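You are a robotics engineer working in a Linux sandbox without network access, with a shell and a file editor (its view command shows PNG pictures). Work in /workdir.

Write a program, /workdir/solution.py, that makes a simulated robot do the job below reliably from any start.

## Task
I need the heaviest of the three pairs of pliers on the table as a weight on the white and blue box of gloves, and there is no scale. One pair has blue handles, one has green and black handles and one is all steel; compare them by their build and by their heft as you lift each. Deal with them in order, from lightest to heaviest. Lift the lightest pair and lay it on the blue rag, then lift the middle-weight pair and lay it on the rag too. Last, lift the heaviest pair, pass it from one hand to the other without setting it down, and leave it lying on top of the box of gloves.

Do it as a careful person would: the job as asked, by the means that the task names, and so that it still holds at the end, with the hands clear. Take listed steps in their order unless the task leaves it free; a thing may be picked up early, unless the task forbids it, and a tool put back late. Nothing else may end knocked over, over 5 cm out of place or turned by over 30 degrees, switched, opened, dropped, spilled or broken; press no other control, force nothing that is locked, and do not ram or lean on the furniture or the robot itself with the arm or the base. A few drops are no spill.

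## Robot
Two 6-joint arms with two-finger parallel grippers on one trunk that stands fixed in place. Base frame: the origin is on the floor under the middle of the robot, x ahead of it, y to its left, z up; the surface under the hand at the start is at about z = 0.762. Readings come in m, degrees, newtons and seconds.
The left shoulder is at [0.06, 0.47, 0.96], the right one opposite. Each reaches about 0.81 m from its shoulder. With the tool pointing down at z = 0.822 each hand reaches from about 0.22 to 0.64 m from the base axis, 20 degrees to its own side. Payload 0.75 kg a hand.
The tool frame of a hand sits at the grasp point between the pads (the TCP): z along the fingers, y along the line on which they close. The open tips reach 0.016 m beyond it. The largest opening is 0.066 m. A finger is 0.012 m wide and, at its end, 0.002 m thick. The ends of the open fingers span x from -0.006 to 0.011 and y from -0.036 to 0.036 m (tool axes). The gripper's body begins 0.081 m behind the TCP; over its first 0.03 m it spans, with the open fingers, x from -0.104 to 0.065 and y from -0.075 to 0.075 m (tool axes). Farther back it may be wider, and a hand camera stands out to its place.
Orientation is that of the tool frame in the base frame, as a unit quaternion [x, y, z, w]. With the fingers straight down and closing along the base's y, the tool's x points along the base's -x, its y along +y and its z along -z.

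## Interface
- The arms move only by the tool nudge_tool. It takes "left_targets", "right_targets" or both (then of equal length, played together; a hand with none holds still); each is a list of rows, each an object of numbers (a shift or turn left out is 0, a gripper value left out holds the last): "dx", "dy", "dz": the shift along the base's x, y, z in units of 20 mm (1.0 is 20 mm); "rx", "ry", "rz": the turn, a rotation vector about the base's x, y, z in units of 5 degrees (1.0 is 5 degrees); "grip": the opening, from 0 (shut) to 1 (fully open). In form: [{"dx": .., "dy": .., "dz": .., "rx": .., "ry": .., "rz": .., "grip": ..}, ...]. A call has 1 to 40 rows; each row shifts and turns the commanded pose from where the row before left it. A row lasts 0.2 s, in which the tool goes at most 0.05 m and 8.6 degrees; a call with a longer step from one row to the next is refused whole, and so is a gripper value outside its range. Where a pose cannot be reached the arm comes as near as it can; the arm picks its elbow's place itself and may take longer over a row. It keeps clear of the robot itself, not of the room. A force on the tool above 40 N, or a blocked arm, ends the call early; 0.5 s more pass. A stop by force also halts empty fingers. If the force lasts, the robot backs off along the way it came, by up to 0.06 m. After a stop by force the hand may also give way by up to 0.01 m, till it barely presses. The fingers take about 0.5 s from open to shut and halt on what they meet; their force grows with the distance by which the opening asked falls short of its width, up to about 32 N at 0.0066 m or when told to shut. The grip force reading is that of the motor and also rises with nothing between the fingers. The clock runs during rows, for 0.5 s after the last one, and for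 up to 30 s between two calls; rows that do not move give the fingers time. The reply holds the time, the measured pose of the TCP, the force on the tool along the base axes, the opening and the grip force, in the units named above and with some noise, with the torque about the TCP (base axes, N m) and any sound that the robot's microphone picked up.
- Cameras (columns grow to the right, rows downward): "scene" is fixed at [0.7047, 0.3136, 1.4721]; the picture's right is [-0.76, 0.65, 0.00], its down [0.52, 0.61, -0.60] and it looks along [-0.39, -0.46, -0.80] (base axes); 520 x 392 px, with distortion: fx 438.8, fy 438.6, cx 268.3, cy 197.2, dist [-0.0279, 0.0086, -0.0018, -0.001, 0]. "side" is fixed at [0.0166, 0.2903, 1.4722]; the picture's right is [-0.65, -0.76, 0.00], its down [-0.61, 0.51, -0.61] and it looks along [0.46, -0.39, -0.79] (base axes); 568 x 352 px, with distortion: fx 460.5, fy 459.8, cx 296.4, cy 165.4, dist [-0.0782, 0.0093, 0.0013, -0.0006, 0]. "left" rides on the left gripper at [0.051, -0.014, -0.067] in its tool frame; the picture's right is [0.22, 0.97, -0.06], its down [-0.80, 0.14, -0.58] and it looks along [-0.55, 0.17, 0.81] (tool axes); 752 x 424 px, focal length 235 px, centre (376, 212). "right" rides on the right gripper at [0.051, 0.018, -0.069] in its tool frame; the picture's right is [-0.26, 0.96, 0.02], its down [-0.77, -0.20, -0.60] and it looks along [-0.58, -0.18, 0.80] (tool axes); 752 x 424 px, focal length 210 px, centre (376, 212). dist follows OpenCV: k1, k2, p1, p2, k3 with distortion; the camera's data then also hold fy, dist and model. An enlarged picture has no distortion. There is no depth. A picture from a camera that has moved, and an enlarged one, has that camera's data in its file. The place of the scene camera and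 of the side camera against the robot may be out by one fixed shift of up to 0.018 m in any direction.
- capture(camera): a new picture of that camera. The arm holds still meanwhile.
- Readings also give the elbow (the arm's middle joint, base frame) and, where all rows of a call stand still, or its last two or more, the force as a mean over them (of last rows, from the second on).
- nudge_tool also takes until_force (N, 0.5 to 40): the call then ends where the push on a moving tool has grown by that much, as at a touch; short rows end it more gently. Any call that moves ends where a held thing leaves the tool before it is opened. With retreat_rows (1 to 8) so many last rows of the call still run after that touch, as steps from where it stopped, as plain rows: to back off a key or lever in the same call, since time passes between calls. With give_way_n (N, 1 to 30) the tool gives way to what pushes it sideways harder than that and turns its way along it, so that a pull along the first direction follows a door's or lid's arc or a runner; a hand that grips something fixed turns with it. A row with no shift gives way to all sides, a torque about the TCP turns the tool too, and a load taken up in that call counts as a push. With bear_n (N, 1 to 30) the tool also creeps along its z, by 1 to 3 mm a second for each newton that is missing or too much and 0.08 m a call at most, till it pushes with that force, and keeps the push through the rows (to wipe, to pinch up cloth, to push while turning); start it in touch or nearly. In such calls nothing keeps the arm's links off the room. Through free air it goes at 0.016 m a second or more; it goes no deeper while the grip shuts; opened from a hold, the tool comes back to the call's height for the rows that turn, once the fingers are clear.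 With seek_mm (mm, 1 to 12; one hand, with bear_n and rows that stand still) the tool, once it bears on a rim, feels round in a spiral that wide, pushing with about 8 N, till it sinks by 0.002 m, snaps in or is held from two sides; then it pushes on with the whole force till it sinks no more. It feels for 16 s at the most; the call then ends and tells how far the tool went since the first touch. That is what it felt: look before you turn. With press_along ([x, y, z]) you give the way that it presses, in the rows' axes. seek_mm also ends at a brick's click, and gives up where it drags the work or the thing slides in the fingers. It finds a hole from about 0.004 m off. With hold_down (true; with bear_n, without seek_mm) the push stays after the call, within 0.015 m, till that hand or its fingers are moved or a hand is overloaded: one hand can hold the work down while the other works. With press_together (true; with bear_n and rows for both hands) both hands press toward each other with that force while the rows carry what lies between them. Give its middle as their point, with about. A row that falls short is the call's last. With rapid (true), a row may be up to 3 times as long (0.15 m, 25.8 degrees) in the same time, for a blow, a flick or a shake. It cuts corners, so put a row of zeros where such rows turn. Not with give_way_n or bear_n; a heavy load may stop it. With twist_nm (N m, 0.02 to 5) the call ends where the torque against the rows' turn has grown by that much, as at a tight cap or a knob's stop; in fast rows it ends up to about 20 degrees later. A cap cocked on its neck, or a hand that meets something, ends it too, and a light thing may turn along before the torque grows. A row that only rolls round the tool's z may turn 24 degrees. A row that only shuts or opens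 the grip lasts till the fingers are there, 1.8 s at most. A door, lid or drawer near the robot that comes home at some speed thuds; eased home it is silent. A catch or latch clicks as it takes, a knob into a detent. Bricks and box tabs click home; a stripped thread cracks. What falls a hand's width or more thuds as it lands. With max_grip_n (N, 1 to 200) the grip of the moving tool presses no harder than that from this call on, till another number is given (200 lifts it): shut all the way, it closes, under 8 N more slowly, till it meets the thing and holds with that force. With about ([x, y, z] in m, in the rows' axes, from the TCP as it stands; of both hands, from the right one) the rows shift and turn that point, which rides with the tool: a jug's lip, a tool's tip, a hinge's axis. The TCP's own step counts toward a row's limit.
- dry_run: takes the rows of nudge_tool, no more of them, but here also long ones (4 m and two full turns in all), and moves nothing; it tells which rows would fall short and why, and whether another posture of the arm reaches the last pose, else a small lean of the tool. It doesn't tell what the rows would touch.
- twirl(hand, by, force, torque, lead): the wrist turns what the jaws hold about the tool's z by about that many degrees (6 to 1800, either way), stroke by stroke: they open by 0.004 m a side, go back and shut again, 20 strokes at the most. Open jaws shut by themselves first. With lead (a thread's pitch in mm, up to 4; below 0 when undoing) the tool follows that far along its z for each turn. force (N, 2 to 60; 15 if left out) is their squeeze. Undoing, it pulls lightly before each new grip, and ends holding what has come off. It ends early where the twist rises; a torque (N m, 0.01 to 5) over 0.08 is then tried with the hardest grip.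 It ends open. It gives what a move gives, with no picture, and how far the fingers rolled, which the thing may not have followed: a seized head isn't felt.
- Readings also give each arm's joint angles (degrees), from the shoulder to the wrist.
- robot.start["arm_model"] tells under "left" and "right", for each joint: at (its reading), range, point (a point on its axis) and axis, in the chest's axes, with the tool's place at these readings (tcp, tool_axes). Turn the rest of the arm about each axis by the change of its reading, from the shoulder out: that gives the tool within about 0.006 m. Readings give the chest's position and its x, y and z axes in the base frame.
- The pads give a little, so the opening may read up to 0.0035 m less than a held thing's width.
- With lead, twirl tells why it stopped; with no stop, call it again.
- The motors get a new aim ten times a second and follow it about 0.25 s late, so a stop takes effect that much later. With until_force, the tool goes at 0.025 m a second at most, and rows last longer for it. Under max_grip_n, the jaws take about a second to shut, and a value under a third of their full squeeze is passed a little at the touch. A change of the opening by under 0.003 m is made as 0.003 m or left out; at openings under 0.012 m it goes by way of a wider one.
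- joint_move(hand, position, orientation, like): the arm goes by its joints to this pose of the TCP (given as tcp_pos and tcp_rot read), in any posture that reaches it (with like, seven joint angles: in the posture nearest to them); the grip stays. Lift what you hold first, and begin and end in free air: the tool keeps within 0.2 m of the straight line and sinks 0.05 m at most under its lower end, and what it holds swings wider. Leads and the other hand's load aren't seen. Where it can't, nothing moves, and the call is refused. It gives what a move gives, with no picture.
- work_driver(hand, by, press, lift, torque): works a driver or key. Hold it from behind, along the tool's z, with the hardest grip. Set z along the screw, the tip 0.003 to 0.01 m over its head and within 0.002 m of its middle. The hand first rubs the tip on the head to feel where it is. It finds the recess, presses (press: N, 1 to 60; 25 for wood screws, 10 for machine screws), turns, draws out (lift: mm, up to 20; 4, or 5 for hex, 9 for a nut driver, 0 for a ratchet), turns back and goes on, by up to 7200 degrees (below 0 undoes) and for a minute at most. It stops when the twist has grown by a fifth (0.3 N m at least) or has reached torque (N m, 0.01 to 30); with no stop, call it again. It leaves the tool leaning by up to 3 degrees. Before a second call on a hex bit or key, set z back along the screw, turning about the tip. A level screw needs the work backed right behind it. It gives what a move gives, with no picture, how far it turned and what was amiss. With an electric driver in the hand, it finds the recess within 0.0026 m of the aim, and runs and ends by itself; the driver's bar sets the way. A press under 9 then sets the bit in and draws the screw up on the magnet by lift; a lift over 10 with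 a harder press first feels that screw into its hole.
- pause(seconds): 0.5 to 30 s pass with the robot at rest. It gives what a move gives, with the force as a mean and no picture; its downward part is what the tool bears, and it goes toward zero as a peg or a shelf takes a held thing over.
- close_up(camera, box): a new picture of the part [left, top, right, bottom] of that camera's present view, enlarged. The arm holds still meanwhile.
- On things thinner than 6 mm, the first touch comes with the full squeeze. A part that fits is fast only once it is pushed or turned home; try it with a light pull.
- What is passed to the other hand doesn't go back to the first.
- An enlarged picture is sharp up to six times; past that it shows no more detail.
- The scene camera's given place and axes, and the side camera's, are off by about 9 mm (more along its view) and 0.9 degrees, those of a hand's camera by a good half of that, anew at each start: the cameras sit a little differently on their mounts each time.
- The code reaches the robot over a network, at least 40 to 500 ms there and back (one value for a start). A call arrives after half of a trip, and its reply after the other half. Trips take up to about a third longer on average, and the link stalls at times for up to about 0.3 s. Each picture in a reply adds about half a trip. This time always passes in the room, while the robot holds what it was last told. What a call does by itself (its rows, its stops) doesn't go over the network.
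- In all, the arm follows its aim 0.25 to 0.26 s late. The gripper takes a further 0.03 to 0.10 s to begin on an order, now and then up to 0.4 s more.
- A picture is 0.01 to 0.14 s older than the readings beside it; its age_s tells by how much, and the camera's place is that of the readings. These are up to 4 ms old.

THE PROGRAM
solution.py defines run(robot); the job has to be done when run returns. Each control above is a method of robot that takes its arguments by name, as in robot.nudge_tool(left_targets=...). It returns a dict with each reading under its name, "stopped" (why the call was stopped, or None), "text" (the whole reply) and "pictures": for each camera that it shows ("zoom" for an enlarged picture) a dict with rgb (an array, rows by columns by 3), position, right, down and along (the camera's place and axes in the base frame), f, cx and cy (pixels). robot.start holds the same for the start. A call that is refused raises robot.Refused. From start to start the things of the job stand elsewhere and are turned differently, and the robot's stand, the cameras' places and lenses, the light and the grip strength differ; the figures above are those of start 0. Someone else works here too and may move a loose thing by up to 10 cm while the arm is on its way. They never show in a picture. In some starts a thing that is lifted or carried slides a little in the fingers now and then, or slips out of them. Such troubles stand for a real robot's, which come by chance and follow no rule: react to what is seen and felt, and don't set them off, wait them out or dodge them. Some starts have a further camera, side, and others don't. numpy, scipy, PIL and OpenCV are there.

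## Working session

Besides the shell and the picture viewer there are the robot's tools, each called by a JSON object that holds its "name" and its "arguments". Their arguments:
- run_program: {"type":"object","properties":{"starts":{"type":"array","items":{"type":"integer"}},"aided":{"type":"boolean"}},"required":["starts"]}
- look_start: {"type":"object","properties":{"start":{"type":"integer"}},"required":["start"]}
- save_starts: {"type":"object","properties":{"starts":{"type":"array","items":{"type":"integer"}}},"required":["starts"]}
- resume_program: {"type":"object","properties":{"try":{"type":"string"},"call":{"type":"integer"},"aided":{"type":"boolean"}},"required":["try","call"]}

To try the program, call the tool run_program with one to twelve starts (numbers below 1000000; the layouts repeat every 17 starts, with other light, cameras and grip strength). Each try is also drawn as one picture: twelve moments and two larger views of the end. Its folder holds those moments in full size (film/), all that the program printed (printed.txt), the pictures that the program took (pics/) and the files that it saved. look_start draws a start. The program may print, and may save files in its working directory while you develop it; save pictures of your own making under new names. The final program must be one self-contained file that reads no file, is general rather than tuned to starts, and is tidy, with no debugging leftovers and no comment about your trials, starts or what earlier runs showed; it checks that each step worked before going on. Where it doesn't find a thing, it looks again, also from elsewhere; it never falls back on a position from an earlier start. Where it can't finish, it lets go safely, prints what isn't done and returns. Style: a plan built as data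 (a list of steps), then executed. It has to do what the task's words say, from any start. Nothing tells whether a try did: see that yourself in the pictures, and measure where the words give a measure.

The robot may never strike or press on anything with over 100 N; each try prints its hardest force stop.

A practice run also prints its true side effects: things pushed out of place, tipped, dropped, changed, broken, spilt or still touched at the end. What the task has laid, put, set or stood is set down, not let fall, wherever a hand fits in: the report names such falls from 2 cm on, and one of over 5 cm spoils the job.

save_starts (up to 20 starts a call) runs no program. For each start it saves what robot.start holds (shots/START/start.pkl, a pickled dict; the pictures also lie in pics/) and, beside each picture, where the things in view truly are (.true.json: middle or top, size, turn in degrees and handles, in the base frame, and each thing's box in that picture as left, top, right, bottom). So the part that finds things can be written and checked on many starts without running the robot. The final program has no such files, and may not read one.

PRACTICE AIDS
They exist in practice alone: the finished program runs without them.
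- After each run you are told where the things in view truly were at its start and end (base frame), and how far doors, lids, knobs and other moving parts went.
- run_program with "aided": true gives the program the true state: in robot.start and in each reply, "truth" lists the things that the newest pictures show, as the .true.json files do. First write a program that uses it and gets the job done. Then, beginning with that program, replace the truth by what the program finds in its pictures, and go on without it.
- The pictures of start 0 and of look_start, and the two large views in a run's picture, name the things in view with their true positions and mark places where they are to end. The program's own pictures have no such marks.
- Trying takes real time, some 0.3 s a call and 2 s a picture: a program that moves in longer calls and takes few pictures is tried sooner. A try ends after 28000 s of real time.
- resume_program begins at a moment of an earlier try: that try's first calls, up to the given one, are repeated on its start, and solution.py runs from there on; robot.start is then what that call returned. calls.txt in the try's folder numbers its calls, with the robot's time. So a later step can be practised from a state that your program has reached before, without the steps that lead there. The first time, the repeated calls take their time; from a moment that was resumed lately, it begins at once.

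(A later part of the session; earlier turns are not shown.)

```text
start 126: the program ran to its end; ended at 447 s after 242 calls; force stops 0; side effects: none; picture: runs/023_start126/film.png
truly, at the start (base frame, m): small blue pliers middle [0.411, 0.028, 0.765], turned -72.0 degrees; blue rag middle [0.405, 0.192, 0.764], its own corners [[0.319, 0.268, 0.764], [0.33, 0.111, 0.764], [0.486, 0.119, 0.767], [0.476, 0.276, 0.765]], 100% lying open; green handled pliers middle [0.302, 0.012, 0.766], turned 61.0 degrees; multitool pliers middle [0.601, 0.126, 0.769], turned 86.0 degrees; box of nitrile gloves middle [0.415, -0.148, 0.794], turned -174.0 degrees; green handled pliers handle middle [0.296, 0.025, 0.766], turned to 0.0 degrees (shut 0.0, open 32.0); small blue pliers handle middle [0.423, 0.023, 0.765], turned to 0.0 degrees (shut 0.0, open 32.0); cleaner spray trigger middle [0.623, 0.285, 0.941], turned to -0.0 degrees (shut 0.0, open 20.0); cleaner spray middle [0.62, 0.254, 0.873], turned -96.0 degrees; black reel crank middle [0.595, -0.149, 0.772], turned to 0.0 degrees (shut 0.0, open 360.0); medium flat screwdriver bit middle [0.467, -0.304, 0.766], turned 132.0 degrees; folded used tissue middle [0.386, -0.346, 0.765], its own corners [[0.381, -0.313, 0.763], [0.378, -0.314, 0.764], [0.378, -0.314, 0.764], [0.381, -0.314, 0.765]], 29% lying open; black reel middle [0.622, -0.199, 0.81], turned -7.0 degrees; large cross screwdriver bit middle [0.473, -0.329, 0.766], turned -178.0 degrees; bit extension middle [0.487, -0.331, 0.767], turned -90.0 degrees; sandpaper sheet middle [0.552, -0.3, 0.761], its own corners [[0.554, -0.243, 0.761], [0.496, -0.303, 0.761], [0.551, -0.357, 0.761], [0.609, -0.298, 0.761]], 100% lying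 open
truly, at the end (base frame, m): small blue pliers middle [0.405, 0.214, 0.769], turned 12.0 degrees; blue rag middle [0.405, 0.188, 0.764], its own corners [[0.322, 0.264, 0.764], [0.331, 0.107, 0.764], [0.484, 0.116, 0.767], [0.474, 0.272, 0.764]], 100% lying open; green handled pliers middle [0.408, 0.161, 0.77], turned -179.0 degrees; multitool pliers middle [0.416, -0.173, 0.835], turned 26.0 degrees; box of nitrile gloves middle [0.415, -0.148, 0.794], turned -174.0 degrees; greasy tissue shred middle [0.34, -0.48, 0.766], turned -175.0 degrees; greasy tissue shred middle [0.28, -0.498, 0.766], turned -132.0 degrees; aluminium work tray middle [0.369, -0.465, 0.773], turned -92.0 degrees; sandpaper strip middle [0.327, -0.502, 0.763], turned -140.0 degrees; greasy tissue wad middle [0.312, -0.522, 0.766]; greasy tissue shred middle [0.353, -0.512, 0.766], turned -174.0 degrees; greasy tissue shred middle [0.377, -0.468, 0.765], turned 161.0 degrees; sandpaper strip middle [0.29, -0.529, 0.763], turned -128.0 degrees; red screwdriver middle [0.344, -0.553, 0.769], turned 179.0 degrees; sandpaper strip middle [0.372, -0.502, 0.763], turned -161.0 degrees; spool shaft middle [0.386, -0.512, 0.765], turned -142.0 degrees
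truly, parts that move: green handled pliers handle turns from 0 (shut) to 32 (open) degrees: 0 at the start, 0 to 0 on the way, -0 at the end; small blue pliers handle turns from 0 (shut) to 32 (open) degrees: 0 at the start, 0 to 0 on the way, -0 at the end; cleaner spray trigger turns from 0 (shut) to 20 (open) degrees: -0 at the start, -0 to -0 on the way, -0 at the end; black reel crank turns from 0 (shut) to 360 (open) degrees: 0 at the start, 0 to 0 on the way, 0 at the end; multitool handle turns from 42 (shut) to 0 (open) degrees: 0 at the start, 0 to 3.5 on the way, 0.2 at the end; black reel rotor turns from 0 (shut) to 360 (open) degrees: 0 at the start, 0 to 0 on the way, 0 at the end; black reel bail turns from 0 (shut) to 100 (open) degrees: 0 at the start, 0 to 0 on the way, 0 at the end; black reel spool turns from 0 (shut) to 360 (open) degrees: -0 at the start, -0 to -0 on the way, -0 at the end
Done: find the things.
From lightest to heaviest by build: blue-handled pliers, green-and-black pliers, all-steel pliers
Done: compare the pliers by their build.
Heft of the blue-handled pliers: about 0.9 N, which fits their build.
Done: lift the lightest pliers.
Done: lay the lightest pliers on the rag.
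Heft of the green-and-black pliers: about 0.6 N, which fits their build.
Done: lift the middle-weight pliers.
Done: lay the middle-weight pliers on the rag.
Heft of the all-steel pliers: about 3.5 N, which fits their build.
Done: lift the heaviest pliers.
Done: pass the heaviest pliers to the other hand.
Done: lay the heaviest pliers on the box of gloves.
Done: take the hands clear and check the result.

start 127: the program ran to its end; ended at 386 s after 238 calls; force stops 0; side effects: none; picture: runs/023_start127/film.png
truly, at the start (base frame, m): small blue pliers middle [0.422, 0.063, 0.769], turned -110.0 degrees; blue rag middle [0.402, 0.216, 0.768], its own corners [[0.313, 0.288, 0.768], [0.33, 0.132, 0.768], [0.486, 0.146, 0.771], [0.47, 0.302, 0.769]], 100% lying open; green handled pliers middle [0.309, 0.05, 0.77], turned 45.0 degrees; multitool pliers middle [0.589, -0.005, 0.773], turned 105.0 degrees; box of nitrile gloves middle [0.361, -0.13, 0.798], turned 35.0 degrees; cleaner spray trigger middle [0.592, 0.323, 0.946], turned to -0.0 degrees (shut 0.0, open 20.0); green handled pliers handle middle [0.307, 0.065, 0.77], turned to 0.0 degrees (shut 0.0, open 32.0); cleaner spray middle [0.607, 0.296, 0.878], turned -59.0 degrees; small blue pliers handle middle [0.429, 0.051, 0.769], turned to 0.0 degrees (shut 0.0, open 32.0); folded used tissue middle [0.402, -0.323, 0.77], its own corners [[0.396, -0.29, 0.768], [0.393, -0.291, 0.768], [0.393, -0.291, 0.768], [0.396, -0.291, 0.769]], 29% lying open; medium flat screwdriver bit middle [0.482, -0.278, 0.77], turned 134.0 degrees; large cross screwdriver bit middle [0.489, -0.303, 0.77], turned -176.0 degrees; bit extension middle [0.503, -0.304, 0.772], turned -88.0 degrees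; open reel housing middle [0.456, -0.38, 0.776], turned -116.0 degrees; sandpaper sheet middle [0.567, -0.271, 0.765], its own corners [[0.566, -0.214, 0.765], [0.51, -0.276, 0.765], [0.568, -0.328, 0.765], [0.624, -0.267, 0.765]], 100% lying open
truly, at the end (base frame, m): small blue pliers middle [0.362, 0.218, 0.774], turned -78.0 degrees; blue rag middle [0.391, 0.218, 0.768], its own corners [[0.308, 0.291, 0.768], [0.32, 0.135, 0.768], [0.472, 0.151, 0.771], [0.46, 0.298, 0.769]], 97% lying open; green handled pliers middle [0.425, 0.225, 0.774], turned 111.0 degrees; multitool pliers middle [0.377, -0.154, 0.839], turned 54.0 degrees; box of nitrile gloves middle [0.361, -0.129, 0.798], turned 35.0 degrees; greasy tissue shred middle [0.302, -0.479, 0.77], turned -130.0 degrees; greasy tissue wad middle [0.335, -0.502, 0.77]; red screwdriver middle [0.368, -0.532, 0.774], turned -179.0 degrees; sandpaper strip middle [0.313, -0.509, 0.767], turned -126.0 degrees; greasy tissue shred middle [0.361, -0.459, 0.77], turned -173.0 degrees; sandpaper strip middle [0.349, -0.481, 0.767], turned -138.0 degrees; greasy tissue shred middle [0.376, -0.49, 0.771], turned -172.0 degrees; aluminium work tray middle [0.39, -0.442, 0.778], turned -90.0 degrees; sandpaper strip middle [0.306, -0.546, 0.768], turned -54.0 degrees; greasy tissue shred middle [0.398, -0.446, 0.769], turned 163.0 degrees; sandpaper strip middle [0.29, -0.55, 0.767], turned -102.0 degrees
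truly, parts that move: cleaner spray trigger turns from 0 (shut) to 20 (open) degrees: -0 at the start, -0 to -0 on the way, -0 at the end; green handled pliers handle turns from 0 (shut) to 32 (open) degrees: 0 at the start, 0 to 0 on the way, -0 at the end; small blue pliers handle turns from 0 (shut) to 32 (open) degrees: 0 at the start, 0 to 0 on the way, -0 at the end; black reel crank turns from 0 (shut) to 360 (open) degrees: 0 at the start, 0 to 0 on the way, 0 at the end; black reel bail turns from 0 (shut) to 100 (open) degrees: 0 at the start, 0 to 0 on the way, 0 at the end; multitool handle turns from 42 (shut) to 0 (open) degrees: 0 at the start, 0 to 23.1 on the way, 0.1 at the end; black reel drag knob turns from 0 (shut) to 270 (open) degrees: 90 at the start, 90 to 90 on the way, 90 at the end; black reel spool turns from 0 (shut) to 360 (open) degrees: -0 at the start, -0 to -0 on the way, -0 at the end
Done: find the things.
From lightest to heaviest by build: blue-handled pliers, green-and-black pliers, all-steel pliers
Done: compare the pliers by their build.
Heft of the blue-handled pliers: about 2.5 N, which fits their build.
Done: lift the lightest pliers.
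Done: lay the lightest pliers on the rag.
Heft of the green-and-black pliers: about 1.5 N, which fits their build.
Done: lift the middle-weight pliers.
Done: lay the middle-weight pliers on the rag.
Heft of the all-steel pliers: about 4.2 N, which fits their build.
Done: lift the heaviest pliers.
Done: pass the heaviest pliers to the other hand.
Done: lay the heaviest pliers on the box of gloves.
Done: take the hands clear and check the result.

start 128: the program ran to its end; ended at 396 s after 239 calls; force stops 0; side effects: none; picture: runs/023_start128/film.png
truly, at the start (base frame, m): small blue pliers middle [0.392, 0.038, 0.759], turned 76.0 degrees; blue rag middle [0.408, 0.185, 0.759], its own corners [[0.315, 0.252, 0.759], [0.34, 0.096, 0.759], [0.495, 0.119, 0.762], [0.47, 0.274, 0.759]], 100% lying open; green handled pliers middle [0.334, 0.025, 0.76], turned -109.0 degrees; multitool pliers middle [0.58, 0.104, 0.764], turned 122.0 degrees; box of nitrile gloves middle [0.501, -0.142, 0.789], turned -2.0 degrees; small blue pliers handle middle [0.384, 0.049, 0.759], turned to 0.0 degrees (shut 0.0, open 32.0); cleaner spray middle [0.616, 0.245, 0.868], turned -143.0 degrees; cleaner spray trigger middle [0.641, 0.264, 0.936], turned to -0.0 degrees (shut 0.0, open 20.0); green handled pliers handle middle [0.342, 0.013, 0.76], turned to 0.0 degrees (shut 0.0, open 32.0); multitool handle middle [0.609, 0.149, 0.764], turned to 0.0 degrees (shut 42.0, open 0.0); jar lid middle [0.741, 0.13, 0.851], turned -27.0 degrees; waste oil jar middle [0.741, 0.13, 0.805], turned -27.0 degrees; folded used tissue middle [0.438, -0.354, 0.76], its own corners [[0.431, -0.321, 0.758], [0.428, -0.322, 0.758], [0.428, -0.322, 0.759], [0.431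, -0.322, 0.759]], 29% lying open; medium flat screwdriver bit middle [0.516, -0.304, 0.761], turned 137.0 degrees; large cross screwdriver bit middle [0.524, -0.329, 0.761], turned -172.0 degrees; bit extension middle [0.538, -0.329, 0.762], turned -85.0 degrees
truly, at the end (base frame, m): small blue pliers middle [0.44, 0.189, 0.764], turned -87.0 degrees; blue rag middle [0.409, 0.184, 0.759], its own corners [[0.317, 0.25, 0.759], [0.342, 0.099, 0.759], [0.494, 0.116, 0.762], [0.473, 0.272, 0.759]], 100% lying open; green handled pliers middle [0.38, 0.177, 0.764], turned -75.0 degrees; multitool pliers middle [0.501, -0.111, 0.83], turned -151.0 degrees; box of nitrile gloves middle [0.5, -0.144, 0.789], turned -2.0 degrees; greasy tissue shred middle [0.347, -0.515, 0.76], turned -127.0 degrees; greasy tissue shred middle [0.406, -0.491, 0.761], turned -170.0 degrees; greasy tissue wad middle [0.382, -0.536, 0.761]; sandpaper strip middle [0.395, -0.514, 0.758], turned -135.0 degrees; sandpaper strip middle [0.361, -0.544, 0.758], turned -123.0 degrees; aluminium work tray middle [0.434, -0.473, 0.768], turned -87.0 degrees; greasy tissue shred middle [0.422, -0.522, 0.761], turned -168.0 degrees; greasy tissue shred middle [0.441, -0.476, 0.759], turned 166.0 degrees; red screwdriver middle [0.416, -0.564, 0.764], turned -176.0 degrees; sandpaper strip middle [0.355, -0.582, 0.758], turned -51.0 degrees; sandpaper strip middle [0.339, -0.587, 0.758], turned -99.0 degrees
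truly, parts that move: small blue pliers handle turns from 0 (shut) to 32 (open) degrees: 0 at the start, 0 to 0 on the way, 0 at the end; cleaner spray trigger turns from 0 (shut) to 20 (open) degrees: -0 at the start, -0 to -0 on the way, -0 at the end; green handled pliers handle turns from 0 (shut) to 32 (open) degrees: 0 at the start, 0 to 0 on the way, -0 at the end; multitool handle turns from 42 (shut) to 0 (open) degrees: 0 at the start, 0 to 4.3 on the way, 0 at the end; black reel crank turns from 0 (shut) to 360 (open) degrees: 0 at the start, 0 to 0 on the way, 0 at the end; black reel bail turns from 0 (shut) to 100 (open) degrees: 0 at the start, 0 to 0 on the way, 0 at the end; black reel rotor turns from 0 (shut) to 360 (open) degrees: 0 at the start, 0 to 0 on the way, 0 at the end
Done: find the things.
From lightest to heaviest by build: blue-handled pliers, green-and-black pliers, all-steel pliers
Done: compare the pliers by their build.
Heft of the blue-handled pliers: about 0.3 N, which fits their build.
Done: lift the lightest pliers.
Done: lay the lightest pliers on the rag.
Heft of the green-and-black pliers: about 2.8 N, which fits their build.
Done: lift the middle-weight pliers.
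Done: lay the middle-weight pliers on the rag.
Heft of the all-steel pliers: about 3.1 N, which fits their build.
Done: lift the heaviest pliers.
Done: pass the heaviest pliers to the other hand.
Done: lay the heaviest pliers on the box of gloves.
Done: take the hands clear and check the result.

start 134: the program ran to its end; ended at 392 s after 234 calls; force stops 0; side effects: none; picture: runs/023_start134/film.png
truly, at the start (base frame, m): small blue pliers middle [0.422, 0.034, 0.761], turned -95.0 degrees; blue rag middle [0.39, 0.182, 0.76], its own corners [[0.305, 0.259, 0.76], [0.314, 0.102, 0.76], [0.47, 0.108, 0.763], [0.462, 0.265, 0.76]], 100% lying open; green handled pliers middle [0.345, 0.007, 0.762], turned -42.0 degrees; multitool pliers middle [0.545, 0.062, 0.765], turned -180.0 degrees; box of nitrile gloves middle [0.436, -0.167, 0.79], turned 139.0 degrees; green handled pliers handle middle [0.359, 0.01, 0.762], turned to 0.0 degrees (shut 0.0, open 32.0); small blue pliers handle middle [0.431, 0.024, 0.761], turned to 0.0 degrees (shut 0.0, open 32.0); medium flat screwdriver bit middle [0.446, -0.315, 0.762], turned 131.0 degrees; black reel crank middle [0.595, -0.206, 0.768], turned to 0.0 degrees (shut 0.0, open 360.0); large cross screwdriver bit middle [0.452, -0.34, 0.762], turned -178.0 degrees; bit extension middle [0.466, -0.342, 0.763], turned -91.0 degrees; folded used tissue middle [0.364, -0.356, 0.761], its own corners [[0.36, -0.323, 0.759], [0.357, -0.323, 0.76], [0.357, -0.324, 0.76], [0.36, -0.324, 0.761]], 29% lying open; sandpaper sheet middle [0.532, -0.312, 0.757], its own corners [[0.533, -0.255, 0.757], [0.475, -0.314, 0.757], [0.53, -0.369, 0.757], [0.589, -0.31, 0.757]], 100% lying open;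 black reel middle [0.651, -0.194, 0.806], turned 68.0 degrees; black reel bail middle [0.676, -0.131, 0.799], turned to 0.0 degrees (shut 0.0, open 100.0); black reel rotor middle [0.665, -0.163, 0.779], turned to 0.0 degrees (shut 0.0, open 360.0)
truly, at the end (base frame, m): small blue pliers middle [0.427, 0.181, 0.765], turned 101.0 degrees; blue rag middle [0.394, 0.182, 0.76], its own corners [[0.309, 0.256, 0.76], [0.321, 0.105, 0.76], [0.471, 0.111, 0.763], [0.465, 0.263, 0.76]], 98% lying open; green handled pliers middle [0.362, 0.177, 0.766], turned -92.0 degrees; multitool pliers middle [0.461, -0.152, 0.831], turned 156.0 degrees; box of nitrile gloves middle [0.436, -0.167, 0.79], turned 139.0 degrees; aluminium work tray middle [0.347, -0.474, 0.769], turned -93.0 degrees; greasy tissue shred middle [0.317, -0.49, 0.762], turned -176.0 degrees; greasy tissue shred middle [0.354, -0.478, 0.761], turned 160.0 degrees; cover screw middle [0.365, -0.471, 0.761], turned -163.0 degrees; cover screw middle [0.376, -0.466, 0.761], turned 162.0 degrees; sandpaper strip middle [0.304, -0.512, 0.759], turned -141.0 degrees; greasy tissue shred middle [0.33, -0.522, 0.762], turned -174.0 degrees; greasy tissue shred middle [0.257, -0.507, 0.762], turned -133.0 degrees; greasy tissue wad middle [0.289, -0.531, 0.762]; sandpaper strip middle [0.349, -0.511, 0.759], turned -162.0 degrees; spool shaft middle [0.363, -0.522, 0.761], turned -143.0 degrees
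truly, parts that move: green handled pliers handle turns from 0 (shut) to 32 (open) degrees: 0 at the start, 0 to 0 on the way, -0 at the end; small blue pliers handle turns from 0 (shut) to 32 (open) degrees: 0 at the start, 0 to 0 on the way, 0 at the end; black reel crank turns from 0 (shut) to 360 (open) degrees: 0 at the start, 0 to 0 on the way, 0 at the end; black reel bail turns from 0 (shut) to 100 (open) degrees: 0 at the start, 0 to 0 on the way, 0 at the end; black reel rotor turns from 0 (shut) to 360 (open) degrees: 0 at the start, 0 to 0 on the way, 0 at the end; cleaner spray trigger turns from 0 (shut) to 20 (open) degrees: -0 at the start, -0 to -0 on the way, -0 at the end; multitool handle turns from 42 (shut) to 0 (open) degrees: 0 at the start, 0 to 0.2 on the way, 0.2 at the end; black reel drag knob turns from 0 (shut) to 270 (open) degrees: 90 at the start, 90 to 90 on the way, 90 at the end
Done: find the things.
From lightest to heaviest by build: blue-handled pliers, green-and-black pliers, all-steel pliers
Done: compare the pliers by their build.
Heft of the blue-handled pliers: about 1.0 N, which fits their build.
Done: lift the lightest pliers.
Done: lay the lightest pliers on the rag.
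Heft of the green-and-black pliers: about 0.6 N, which fits their build.
Done: lift the middle-weight pliers.
Done: lay the middle-weight pliers on the rag.
Heft of the all-steel pliers: about 3.2 N, which fits their build.
Done: lift the heaviest pliers.
Done: pass the heaviest pliers to the other hand.
Done: lay the heaviest pliers on the box of gloves.
Done: take the hands clear and check the result.

start 135: the program ran to its end; ended at 425 s after 241 calls; force stops 0; side effects: none; picture: runs/023_start135/film.png
truly, at the start (base frame, m): small blue pliers middle [0.318, 0.136, 0.761], turned -168.0 degrees; blue rag middle [0.371, 0.265, 0.76], its own corners [[0.275, 0.327, 0.76], [0.309, 0.173, 0.761], [0.462, 0.204, 0.763], [0.429, 0.358, 0.761]], 100% lying open; green handled pliers middle [0.311, 0.073, 0.762], turned -29.0 degrees; multitool pliers middle [0.485, 0.135, 0.765], turned -3.0 degrees; box of nitrile gloves middle [0.402, -0.064, 0.79], turned 1.0 degrees; green handled pliers handle middle [0.324, 0.079, 0.762], turned to 0.0 degrees (shut 0.0, open 32.0); cleaner spray trigger middle [0.616, 0.364, 0.938], turned to -0.0 degrees (shut 0.0, open 20.0); small blue pliers handle middle [0.311, 0.124, 0.761], turned to 0.0 degrees (shut 0.0, open 32.0); cleaner spray middle [0.605, 0.336, 0.87], turned -112.0 degrees; multitool handle middle [0.505, 0.085, 0.765], turned to 0.0 degrees (shut 42.0, open 0.0); medium flat screwdriver bit middle [0.506, -0.217, 0.763], turned 141.0 degrees; folded used tissue middle [0.432, -0.271, 0.762], its own corners [[0.422, -0.239, 0.76], [0.419, -0.239, 0.76], [0.419, -0.24, 0.76], [0.422, -0.239, 0.761]], 29% lying open; large cross screwdriver bit middle [0.515, -0.241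, 0.763], turned -169.0 degrees; bit extension middle [0.53, -0.24, 0.764], turned -82.0 degrees; sandpaper sheet middle [0.59, -0.201, 0.758], its own corners [[0.582, -0.144, 0.758], [0.534, -0.211, 0.758], [0.597, -0.257, 0.758], [0.646, -0.19, 0.758]], 100% lying open; open reel housing middle [0.492, -0.321, 0.768], turned -110.0 degrees
truly, at the end (base frame, m): small blue pliers middle [0.404, 0.263, 0.766], turned 85.0 degrees; blue rag middle [0.369, 0.267, 0.76], its own corners [[0.273, 0.326, 0.76], [0.31, 0.178, 0.761], [0.46, 0.211, 0.763], [0.425, 0.357, 0.761]], 99% lying open; green handled pliers middle [0.346, 0.26, 0.766], turned 94.0 degrees; multitool pliers middle [0.42, -0.05, 0.831], turned -150.0 degrees; box of nitrile gloves middle [0.402, -0.065, 0.79], turned 1.0 degrees; greasy tissue shred middle [0.349, -0.437, 0.762], turned -124.0 degrees; sandpaper strip middle [0.364, -0.466, 0.76], turned -120.0 degrees; red screwdriver middle [0.421, -0.482, 0.766], turned -172.0 degrees; greasy tissue wad middle [0.385, -0.456, 0.762]; sandpaper strip middle [0.345, -0.509, 0.76], turned -96.0 degrees; sandpaper strip middle [0.361, -0.503, 0.76], turned -48.0 degrees; sandpaper strip middle [0.342, -0.521, 0.76], turned -55.0 degrees; sandpaper strip middle [0.337, -0.529, 0.76], turned -48.0 degrees; sandpaper strip middle [0.371, -0.509, 0.76], turned -157.0 degrees; sandpaper strip middle [0.362, -0.52, 0.76], turned -95.0 degrees; sandpaper strip middle [0.397, -0.434, 0.76], turned -131.0 degrees
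truly, parts that move: green handled pliers handle turns from 0 (shut) to 32 (open) degrees: 0 at the start, 0 to 0 on the way, -0 at the end; cleaner spray trigger turns from 0 (shut) to 20 (open) degrees: -0 at the start, -0 to -0 on the way, -0 at the end; small blue pliers handle turns from 0 (shut) to 32 (open) degrees: 0 at the start, 0 to 0 on the way, -0 at the end; multitool handle turns from 42 (shut) to 0 (open) degrees: 0 at the start, 0 to 42 on the way, 41.9 at the end; black reel crank turns from 0 (shut) to 360 (open) degrees: 0 at the start, 0 to 0 on the way, 0 at the end
Done: find the things.
From lightest to heaviest by build: blue-handled pliers, green-and-black pliers, all-steel pliers
Done: compare the pliers by their build.
Heft of the blue-handled pliers: about -0.0 N, which fits their build.
Done: lift the lightest pliers.
Done: lay the lightest pliers on the rag.
Heft of the green-and-black pliers: about 3.0 N, which fits their build.
Done: lift the middle-weight pliers.
Done: lay the middle-weight pliers on the rag.
Heft of the all-steel pliers: about 4.1 N, which fits their build.
Done: lift the heaviest pliers.
Done: pass the heaviest pliers to the other hand.
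Done: lay the heaviest pliers on the box of gloves.
Done: take the hands clear and check the result.

start 148: the program ran to its end; ended at 429 s after 270 calls; force stops 0; side effects: none; picture: runs/023_start148/film.png
truly, at the start (base frame, m): small blue pliers middle [0.469, -0.038, 0.76], turned 0.0 degrees; blue rag middle [0.44, 0.158, 0.759], its own corners [[0.354, 0.233, 0.759], [0.365, 0.076, 0.759], [0.522, 0.085, 0.762], [0.511, 0.241, 0.76]], 100% lying open; green handled pliers middle [0.47, -0.003, 0.761], turned 9.0 degrees; multitool pliers middle [0.606, 0.056, 0.764], turned 152.0 degrees; box of nitrile gloves middle [0.436, -0.194, 0.789], turned 149.0 degrees; small blue pliers handle middle [0.477, -0.027, 0.76], turned to 0.0 degrees (shut 0.0, open 32.0); green handled pliers handle middle [0.478, 0.01, 0.761], turned to 0.0 degrees (shut 0.0, open 32.0); cleaner spray trigger middle [0.652, 0.258, 0.936], turned to -0.0 degrees (shut 0.0, open 20.0); medium flat screwdriver bit middle [0.503, -0.339, 0.761], turned 132.0 degrees; cleaner spray middle [0.65, 0.227, 0.869], turned -94.0 degrees; folded used tissue middle [0.422, -0.381, 0.76], its own corners [[0.417, -0.348, 0.758], [0.414, -0.348, 0.759], [0.414, -0.349, 0.759], [0.417, -0.349, 0.76]], 29% lying open; multitool handle middle [0.609, 0.109, 0.764], turned to 0.0 degrees (shut 42.0, open 0.0); large cross screwdriver bit middle [0.509, -0.364, 0.761], turned -178.0 degrees; bit extension middle [0.523, -0.365, 0.763], turned -90.0 degrees; sandpaper sheet middle [0.588, -0.335, 0.756], its own corners [[0.589, -0.278, 0.756], [0.531, -0.337, 0.756], [0.587, -0.392, 0.756], [0.645, -0.332, 0.756]], 100% lying open; open reel housing middle [0.474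, -0.44, 0.767], turned -118.0 degrees
truly, at the end (base frame, m): small blue pliers middle [0.463, 0.158, 0.764], turned -73.0 degrees; blue rag middle [0.435, 0.16, 0.759], its own corners [[0.346, 0.231, 0.759], [0.368, 0.076, 0.759], [0.521, 0.091, 0.762], [0.502, 0.242, 0.759]], 100% lying open; green handled pliers middle [0.406, 0.15, 0.765], turned -80.0 degrees; multitool pliers middle [0.475, -0.184, 0.83], turned 168.0 degrees; box of nitrile gloves middle [0.437, -0.194, 0.789], turned 149.0 degrees; greasy tissue shred middle [0.316, -0.533, 0.761], turned -132.0 degrees; greasy tissue shred middle [0.376, -0.515, 0.761], turned -175.0 degrees; sandpaper strip middle [0.363, -0.537, 0.758], turned -140.0 degrees; aluminium work tray middle [0.406, -0.499, 0.768], turned -92.0 degrees; greasy tissue wad middle [0.348, -0.557, 0.761]; sandpaper strip middle [0.327, -0.564, 0.758], turned -128.0 degrees; greasy tissue shred middle [0.413, -0.503, 0.76], turned 161.0 degrees; greasy tissue shred middle [0.39, -0.547, 0.761], turned -174.0 degrees; red screwdriver middle [0.38, -0.588, 0.764], turned 179.0 degrees; folded used tissue middle [0.422, -0.381, 0.76], its own corners [[0.417, -0.348, 0.758], [0.414, -0.348, 0.759], [0.414, -0.349, 0.759], [0.417, -0.349, 0.76]], 29% lying open; sandpaper strip middle [0.408, -0.537, 0.758], turned -161.0 degrees
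truly, parts that move: small blue pliers handle turns from 0 (shut) to 32 (open) degrees: 0 at the start, 0 to 0 on the way, 0 at the end; green handled pliers handle turns from 0 (shut) to 32 (open) degrees: 0 at the start, 0 to 0 on the way, -0 at the end; cleaner spray trigger turns from 0 (shut) to 20 (open) degrees: -0 at the start, -0 to -0 on the way, -0 at the end; multitool handle turns from 42 (shut) to 0 (open) degrees: 0 at the start, 0 to 0.5 on the way, 0.1 at the end; black reel crank turns from 0 (shut) to 360 (open) degrees: 0 at the start, 0 to 0 on the way, 0 at the end
Done: find the things.
From lightest to heaviest by build: blue-handled pliers, green-and-black pliers, all-steel pliers
Done: compare the pliers by their build.
Heft of the blue-handled pliers: about 2.5 N, which fits their build.
Done: lift the lightest pliers.
Done: lay the lightest pliers on the rag.
While trying to lift the middle-weight pliers: the pliers slipped out of the left hand.
Heft of the green-and-black pliers: about 3.2 N, which fits their build.
Done: lift the middle-weight pliers.
Done: lay the middle-weight pliers on the rag.
Heft of the all-steel pliers: about 5.3 N, which fits their build.
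Done: lift the heaviest pliers.
Done: pass the heaviest pliers to the other hand.
Done: lay the heaviest pliers on the box of gloves.
Done: take the hands clear and check the result.

start 163: the program ran to its end; ended at 550 s after 301 calls; force stops 0; side effects: none; picture: runs/023_start163/film.png
truly, at the start (base frame, m): small blue pliers middle [0.423, -0.232, 0.763], turned -27.0 degrees; blue rag middle [0.433, -0.113, 0.762], its own corners [[0.352, -0.031, 0.762], [0.352, -0.189, 0.762], [0.509, -0.191, 0.765], [0.509, -0.034, 0.763]], 100% lying open; green handled pliers middle [0.347, -0.278, 0.764], turned -95.0 degrees; multitool pliers middle [0.593, -0.257, 0.767], turned 75.0 degrees; box of nitrile gloves middle [0.471, -0.393, 0.792], turned 178.0 degrees; green handled pliers handle middle [0.357, -0.288, 0.764], turned to 0.0 degrees (shut 0.0, open 32.0); small blue pliers handle middle [0.435, -0.226, 0.763], turned to 0.0 degrees (shut 0.0, open 32.0); medium flat screwdriver bit middle [0.461, -0.612, 0.764], turned 128.0 degrees; black reel crank middle [0.604, -0.518, 0.771], turned to 0.0 degrees (shut 0.0, open 360.0); large cross screwdriver bit middle [0.465, -0.638, 0.764], turned 178.0 degrees; folded used tissue middle [0.377, -0.649, 0.763], its own corners [[0.374, -0.615, 0.761], [0.372, -0.616, 0.762], [0.371, -0.616, 0.762], [0.374, -0.616, 0.763]], 29% lying open; bit extension middle [0.479, -0.64, 0.766], turned -94.0 degrees; sandpaper sheet middle [0.547, -0.614, 0.759], its own corners [[0.551, -0.557, 0.759], [0.49, -0.613, 0.759], [0.542, -0.671, 0.759], [0.603, -0.616, 0.759]], 100% lying open; black reel middle [0.661, -0.524, 0.808], turned 50.0 degrees; open reel housing middle [0.425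, -0.711, 0.77], turned -122.0 degrees; black reel bail middle [0.704, -0.471, 0.801], turned to 0.0 degrees (shut 0.0, open 100.0)
truly, at the end (base frame, m): small blue pliers middle [0.463, -0.117, 0.767], turned 98.0 degrees; blue rag middle [0.428, -0.116, 0.762], its own corners [[0.349, -0.036, 0.762], [0.349, -0.193, 0.762], [0.505, -0.191, 0.765], [0.502, -0.039, 0.763]], 100% lying open; green handled pliers middle [0.404, -0.104, 0.768], turned 85.0 degrees; multitool pliers middle [0.48, -0.368, 0.833], turned -166.0 degrees; box of nitrile gloves middle [0.471, -0.392, 0.792], turned 178.0 degrees; multitool handle middle [0.47, -0.42, 0.833], turned to 0.2 degrees (shut 42.0, open 0.0); folded used tissue middle [0.377, -0.649, 0.763], its own corners [[0.374, -0.615, 0.761], [0.372, -0.616, 0.762], [0.371, -0.616, 0.762], [0.374, -0.616, 0.763]], 29% lying open; large cross screwdriver bit middle [0.465, -0.638, 0.764], turned 178.0 degrees; bit extension middle [0.479, -0.64, 0.766], turned -94.0 degrees; open reel housing middle [0.425, -0.711, 0.77], turned -122.0 degrees; black reel crank middle [0.604, -0.518, 0.771], turned to 0.0 degrees (shut 0.0, open 360.0); sandpaper sheet middle [0.547, -0.614, 0.759], its own corners [[0.551, -0.557, 0.759], [0.49, -0.613, 0.759], [0.542, -0.671, 0.759], [0.603, -0.616, 0.759]], 100% lying open; aluminium work tray middle [0.353, -0.766, 0.771], turned -96.0 degrees; green handled pliers handle middle [0.393, -0.094, 0.768], turned to -0.0 degrees (shut 0.0, open 32.0); greasy tissue shred middle [0.36, -0.77, 0.763], turned 157.0 degrees; small blue pliers handle middle [0.451, -0.11, 0.767], turned to 0.0 degrees (shut 0.0, open 32.0)
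truly, parts that move: green handled pliers handle turns from 0 (shut) to 32 (open) degrees: 0 at the start, 0 to 0 on the way, -0 at the end; small blue pliers handle turns from 0 (shut) to 32 (open) degrees: 0 at the start, 0 to 0 on the way, 0 at the end; black reel crank turns from 0 (shut) to 360 (open) degrees: 0 at the start, 0 to 0 on the way, 0 at the end; black reel bail turns from 0 (shut) to 100 (open) degrees: 0 at the start, 0 to 0 on the way, 0 at the end; multitool handle turns from 42 (shut) to 0 (open) degrees: 0 at the start, 0 to 30.4 on the way, 0.2 at the end; cleaner spray trigger turns from 0 (shut) to 20 (open) degrees: -0 at the start, -0 to -0 on the way, -0 at the end; black reel rotor turns from 0 (shut) to 360 (open) degrees: 0 at the start, 0 to 0 on the way, 0 at the end; black reel spool turns from 0 (shut) to 360 (open) degrees: -0 at the start, -0 to -0 on the way, -0 at the end
Done: find the things.
From lightest to heaviest by build: blue-handled pliers, green-and-black pliers, all-steel pliers
Done: compare the pliers by their build.
Heft of the blue-handled pliers: about 1.5 N, which fits their build.
Done: lift the lightest pliers.
Done: lay the lightest pliers on the rag.
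Heft of the green-and-black pliers: about 0.6 N, which fits their build.
Done: lift the middle-weight pliers.
Done: lay the middle-weight pliers on the rag.
Shifting the all-steel pliers on the table, to where the next hand can reach them.
Heft of the all-steel pliers: about 4.0 N, which fits their build.
Done: lift the heaviest pliers.
Done: pass the heaviest pliers to the other hand.
Done: lay the heaviest pliers on the box of gloves.
Done: take the hands clear and check the result.
```

```bash
cd /workdir && cmp solution.py v/sol_023.py && echo same && python -m py_compile solution.py && wc -l solution.py && grep -n -i -E "open\(|imwrite|pickle|truth|DEV|start [0-9]|trial|earlier run" solution.py; ls runs | tail -14
```

```text
same
2018 solution.py
577:def search(like, views, frame, reach, trials, count):
579:    Each trial is a way that it may point and a hinge angle."""
598:    for index, (way, hinge) in enumerate(trials):
618:        way, hinge = trials[which[row, column]]
675:    trials = [(way, 0.0) for way in np.arange(-30, 31, 5) * DEG]
677:               for guess in search(like, [view], like.pose @ shift(z=z), 0.12, trials, 2)]
693:    trials = [(way, hinge) for hinge in np.unique([like.hinge, *np.linspace(*like.shape.hinge, 4)])
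698:                for guess in search(replace(like, shape=face), [view], like.pose @ shift(z=z), 0.05, trials, 1)]
022_start214
022_start215
023_start120
023_start122
023_start123
023_start124
023_start125
023_start126
023_start127
023_start128
023_start134
023_start135
023_start148
023_start163
```

View /workdir/runs/023_start148/film.png

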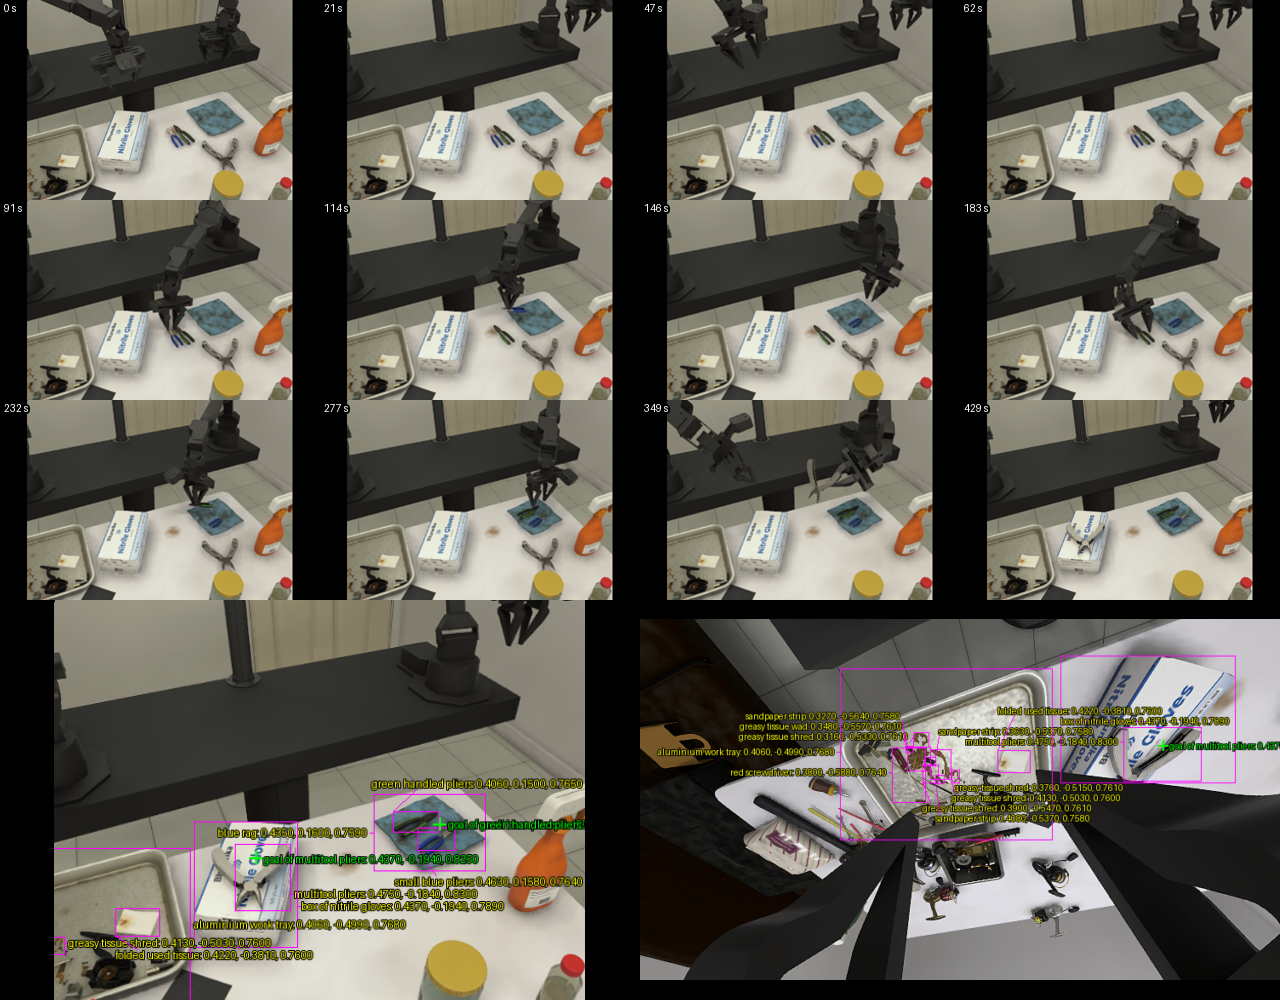

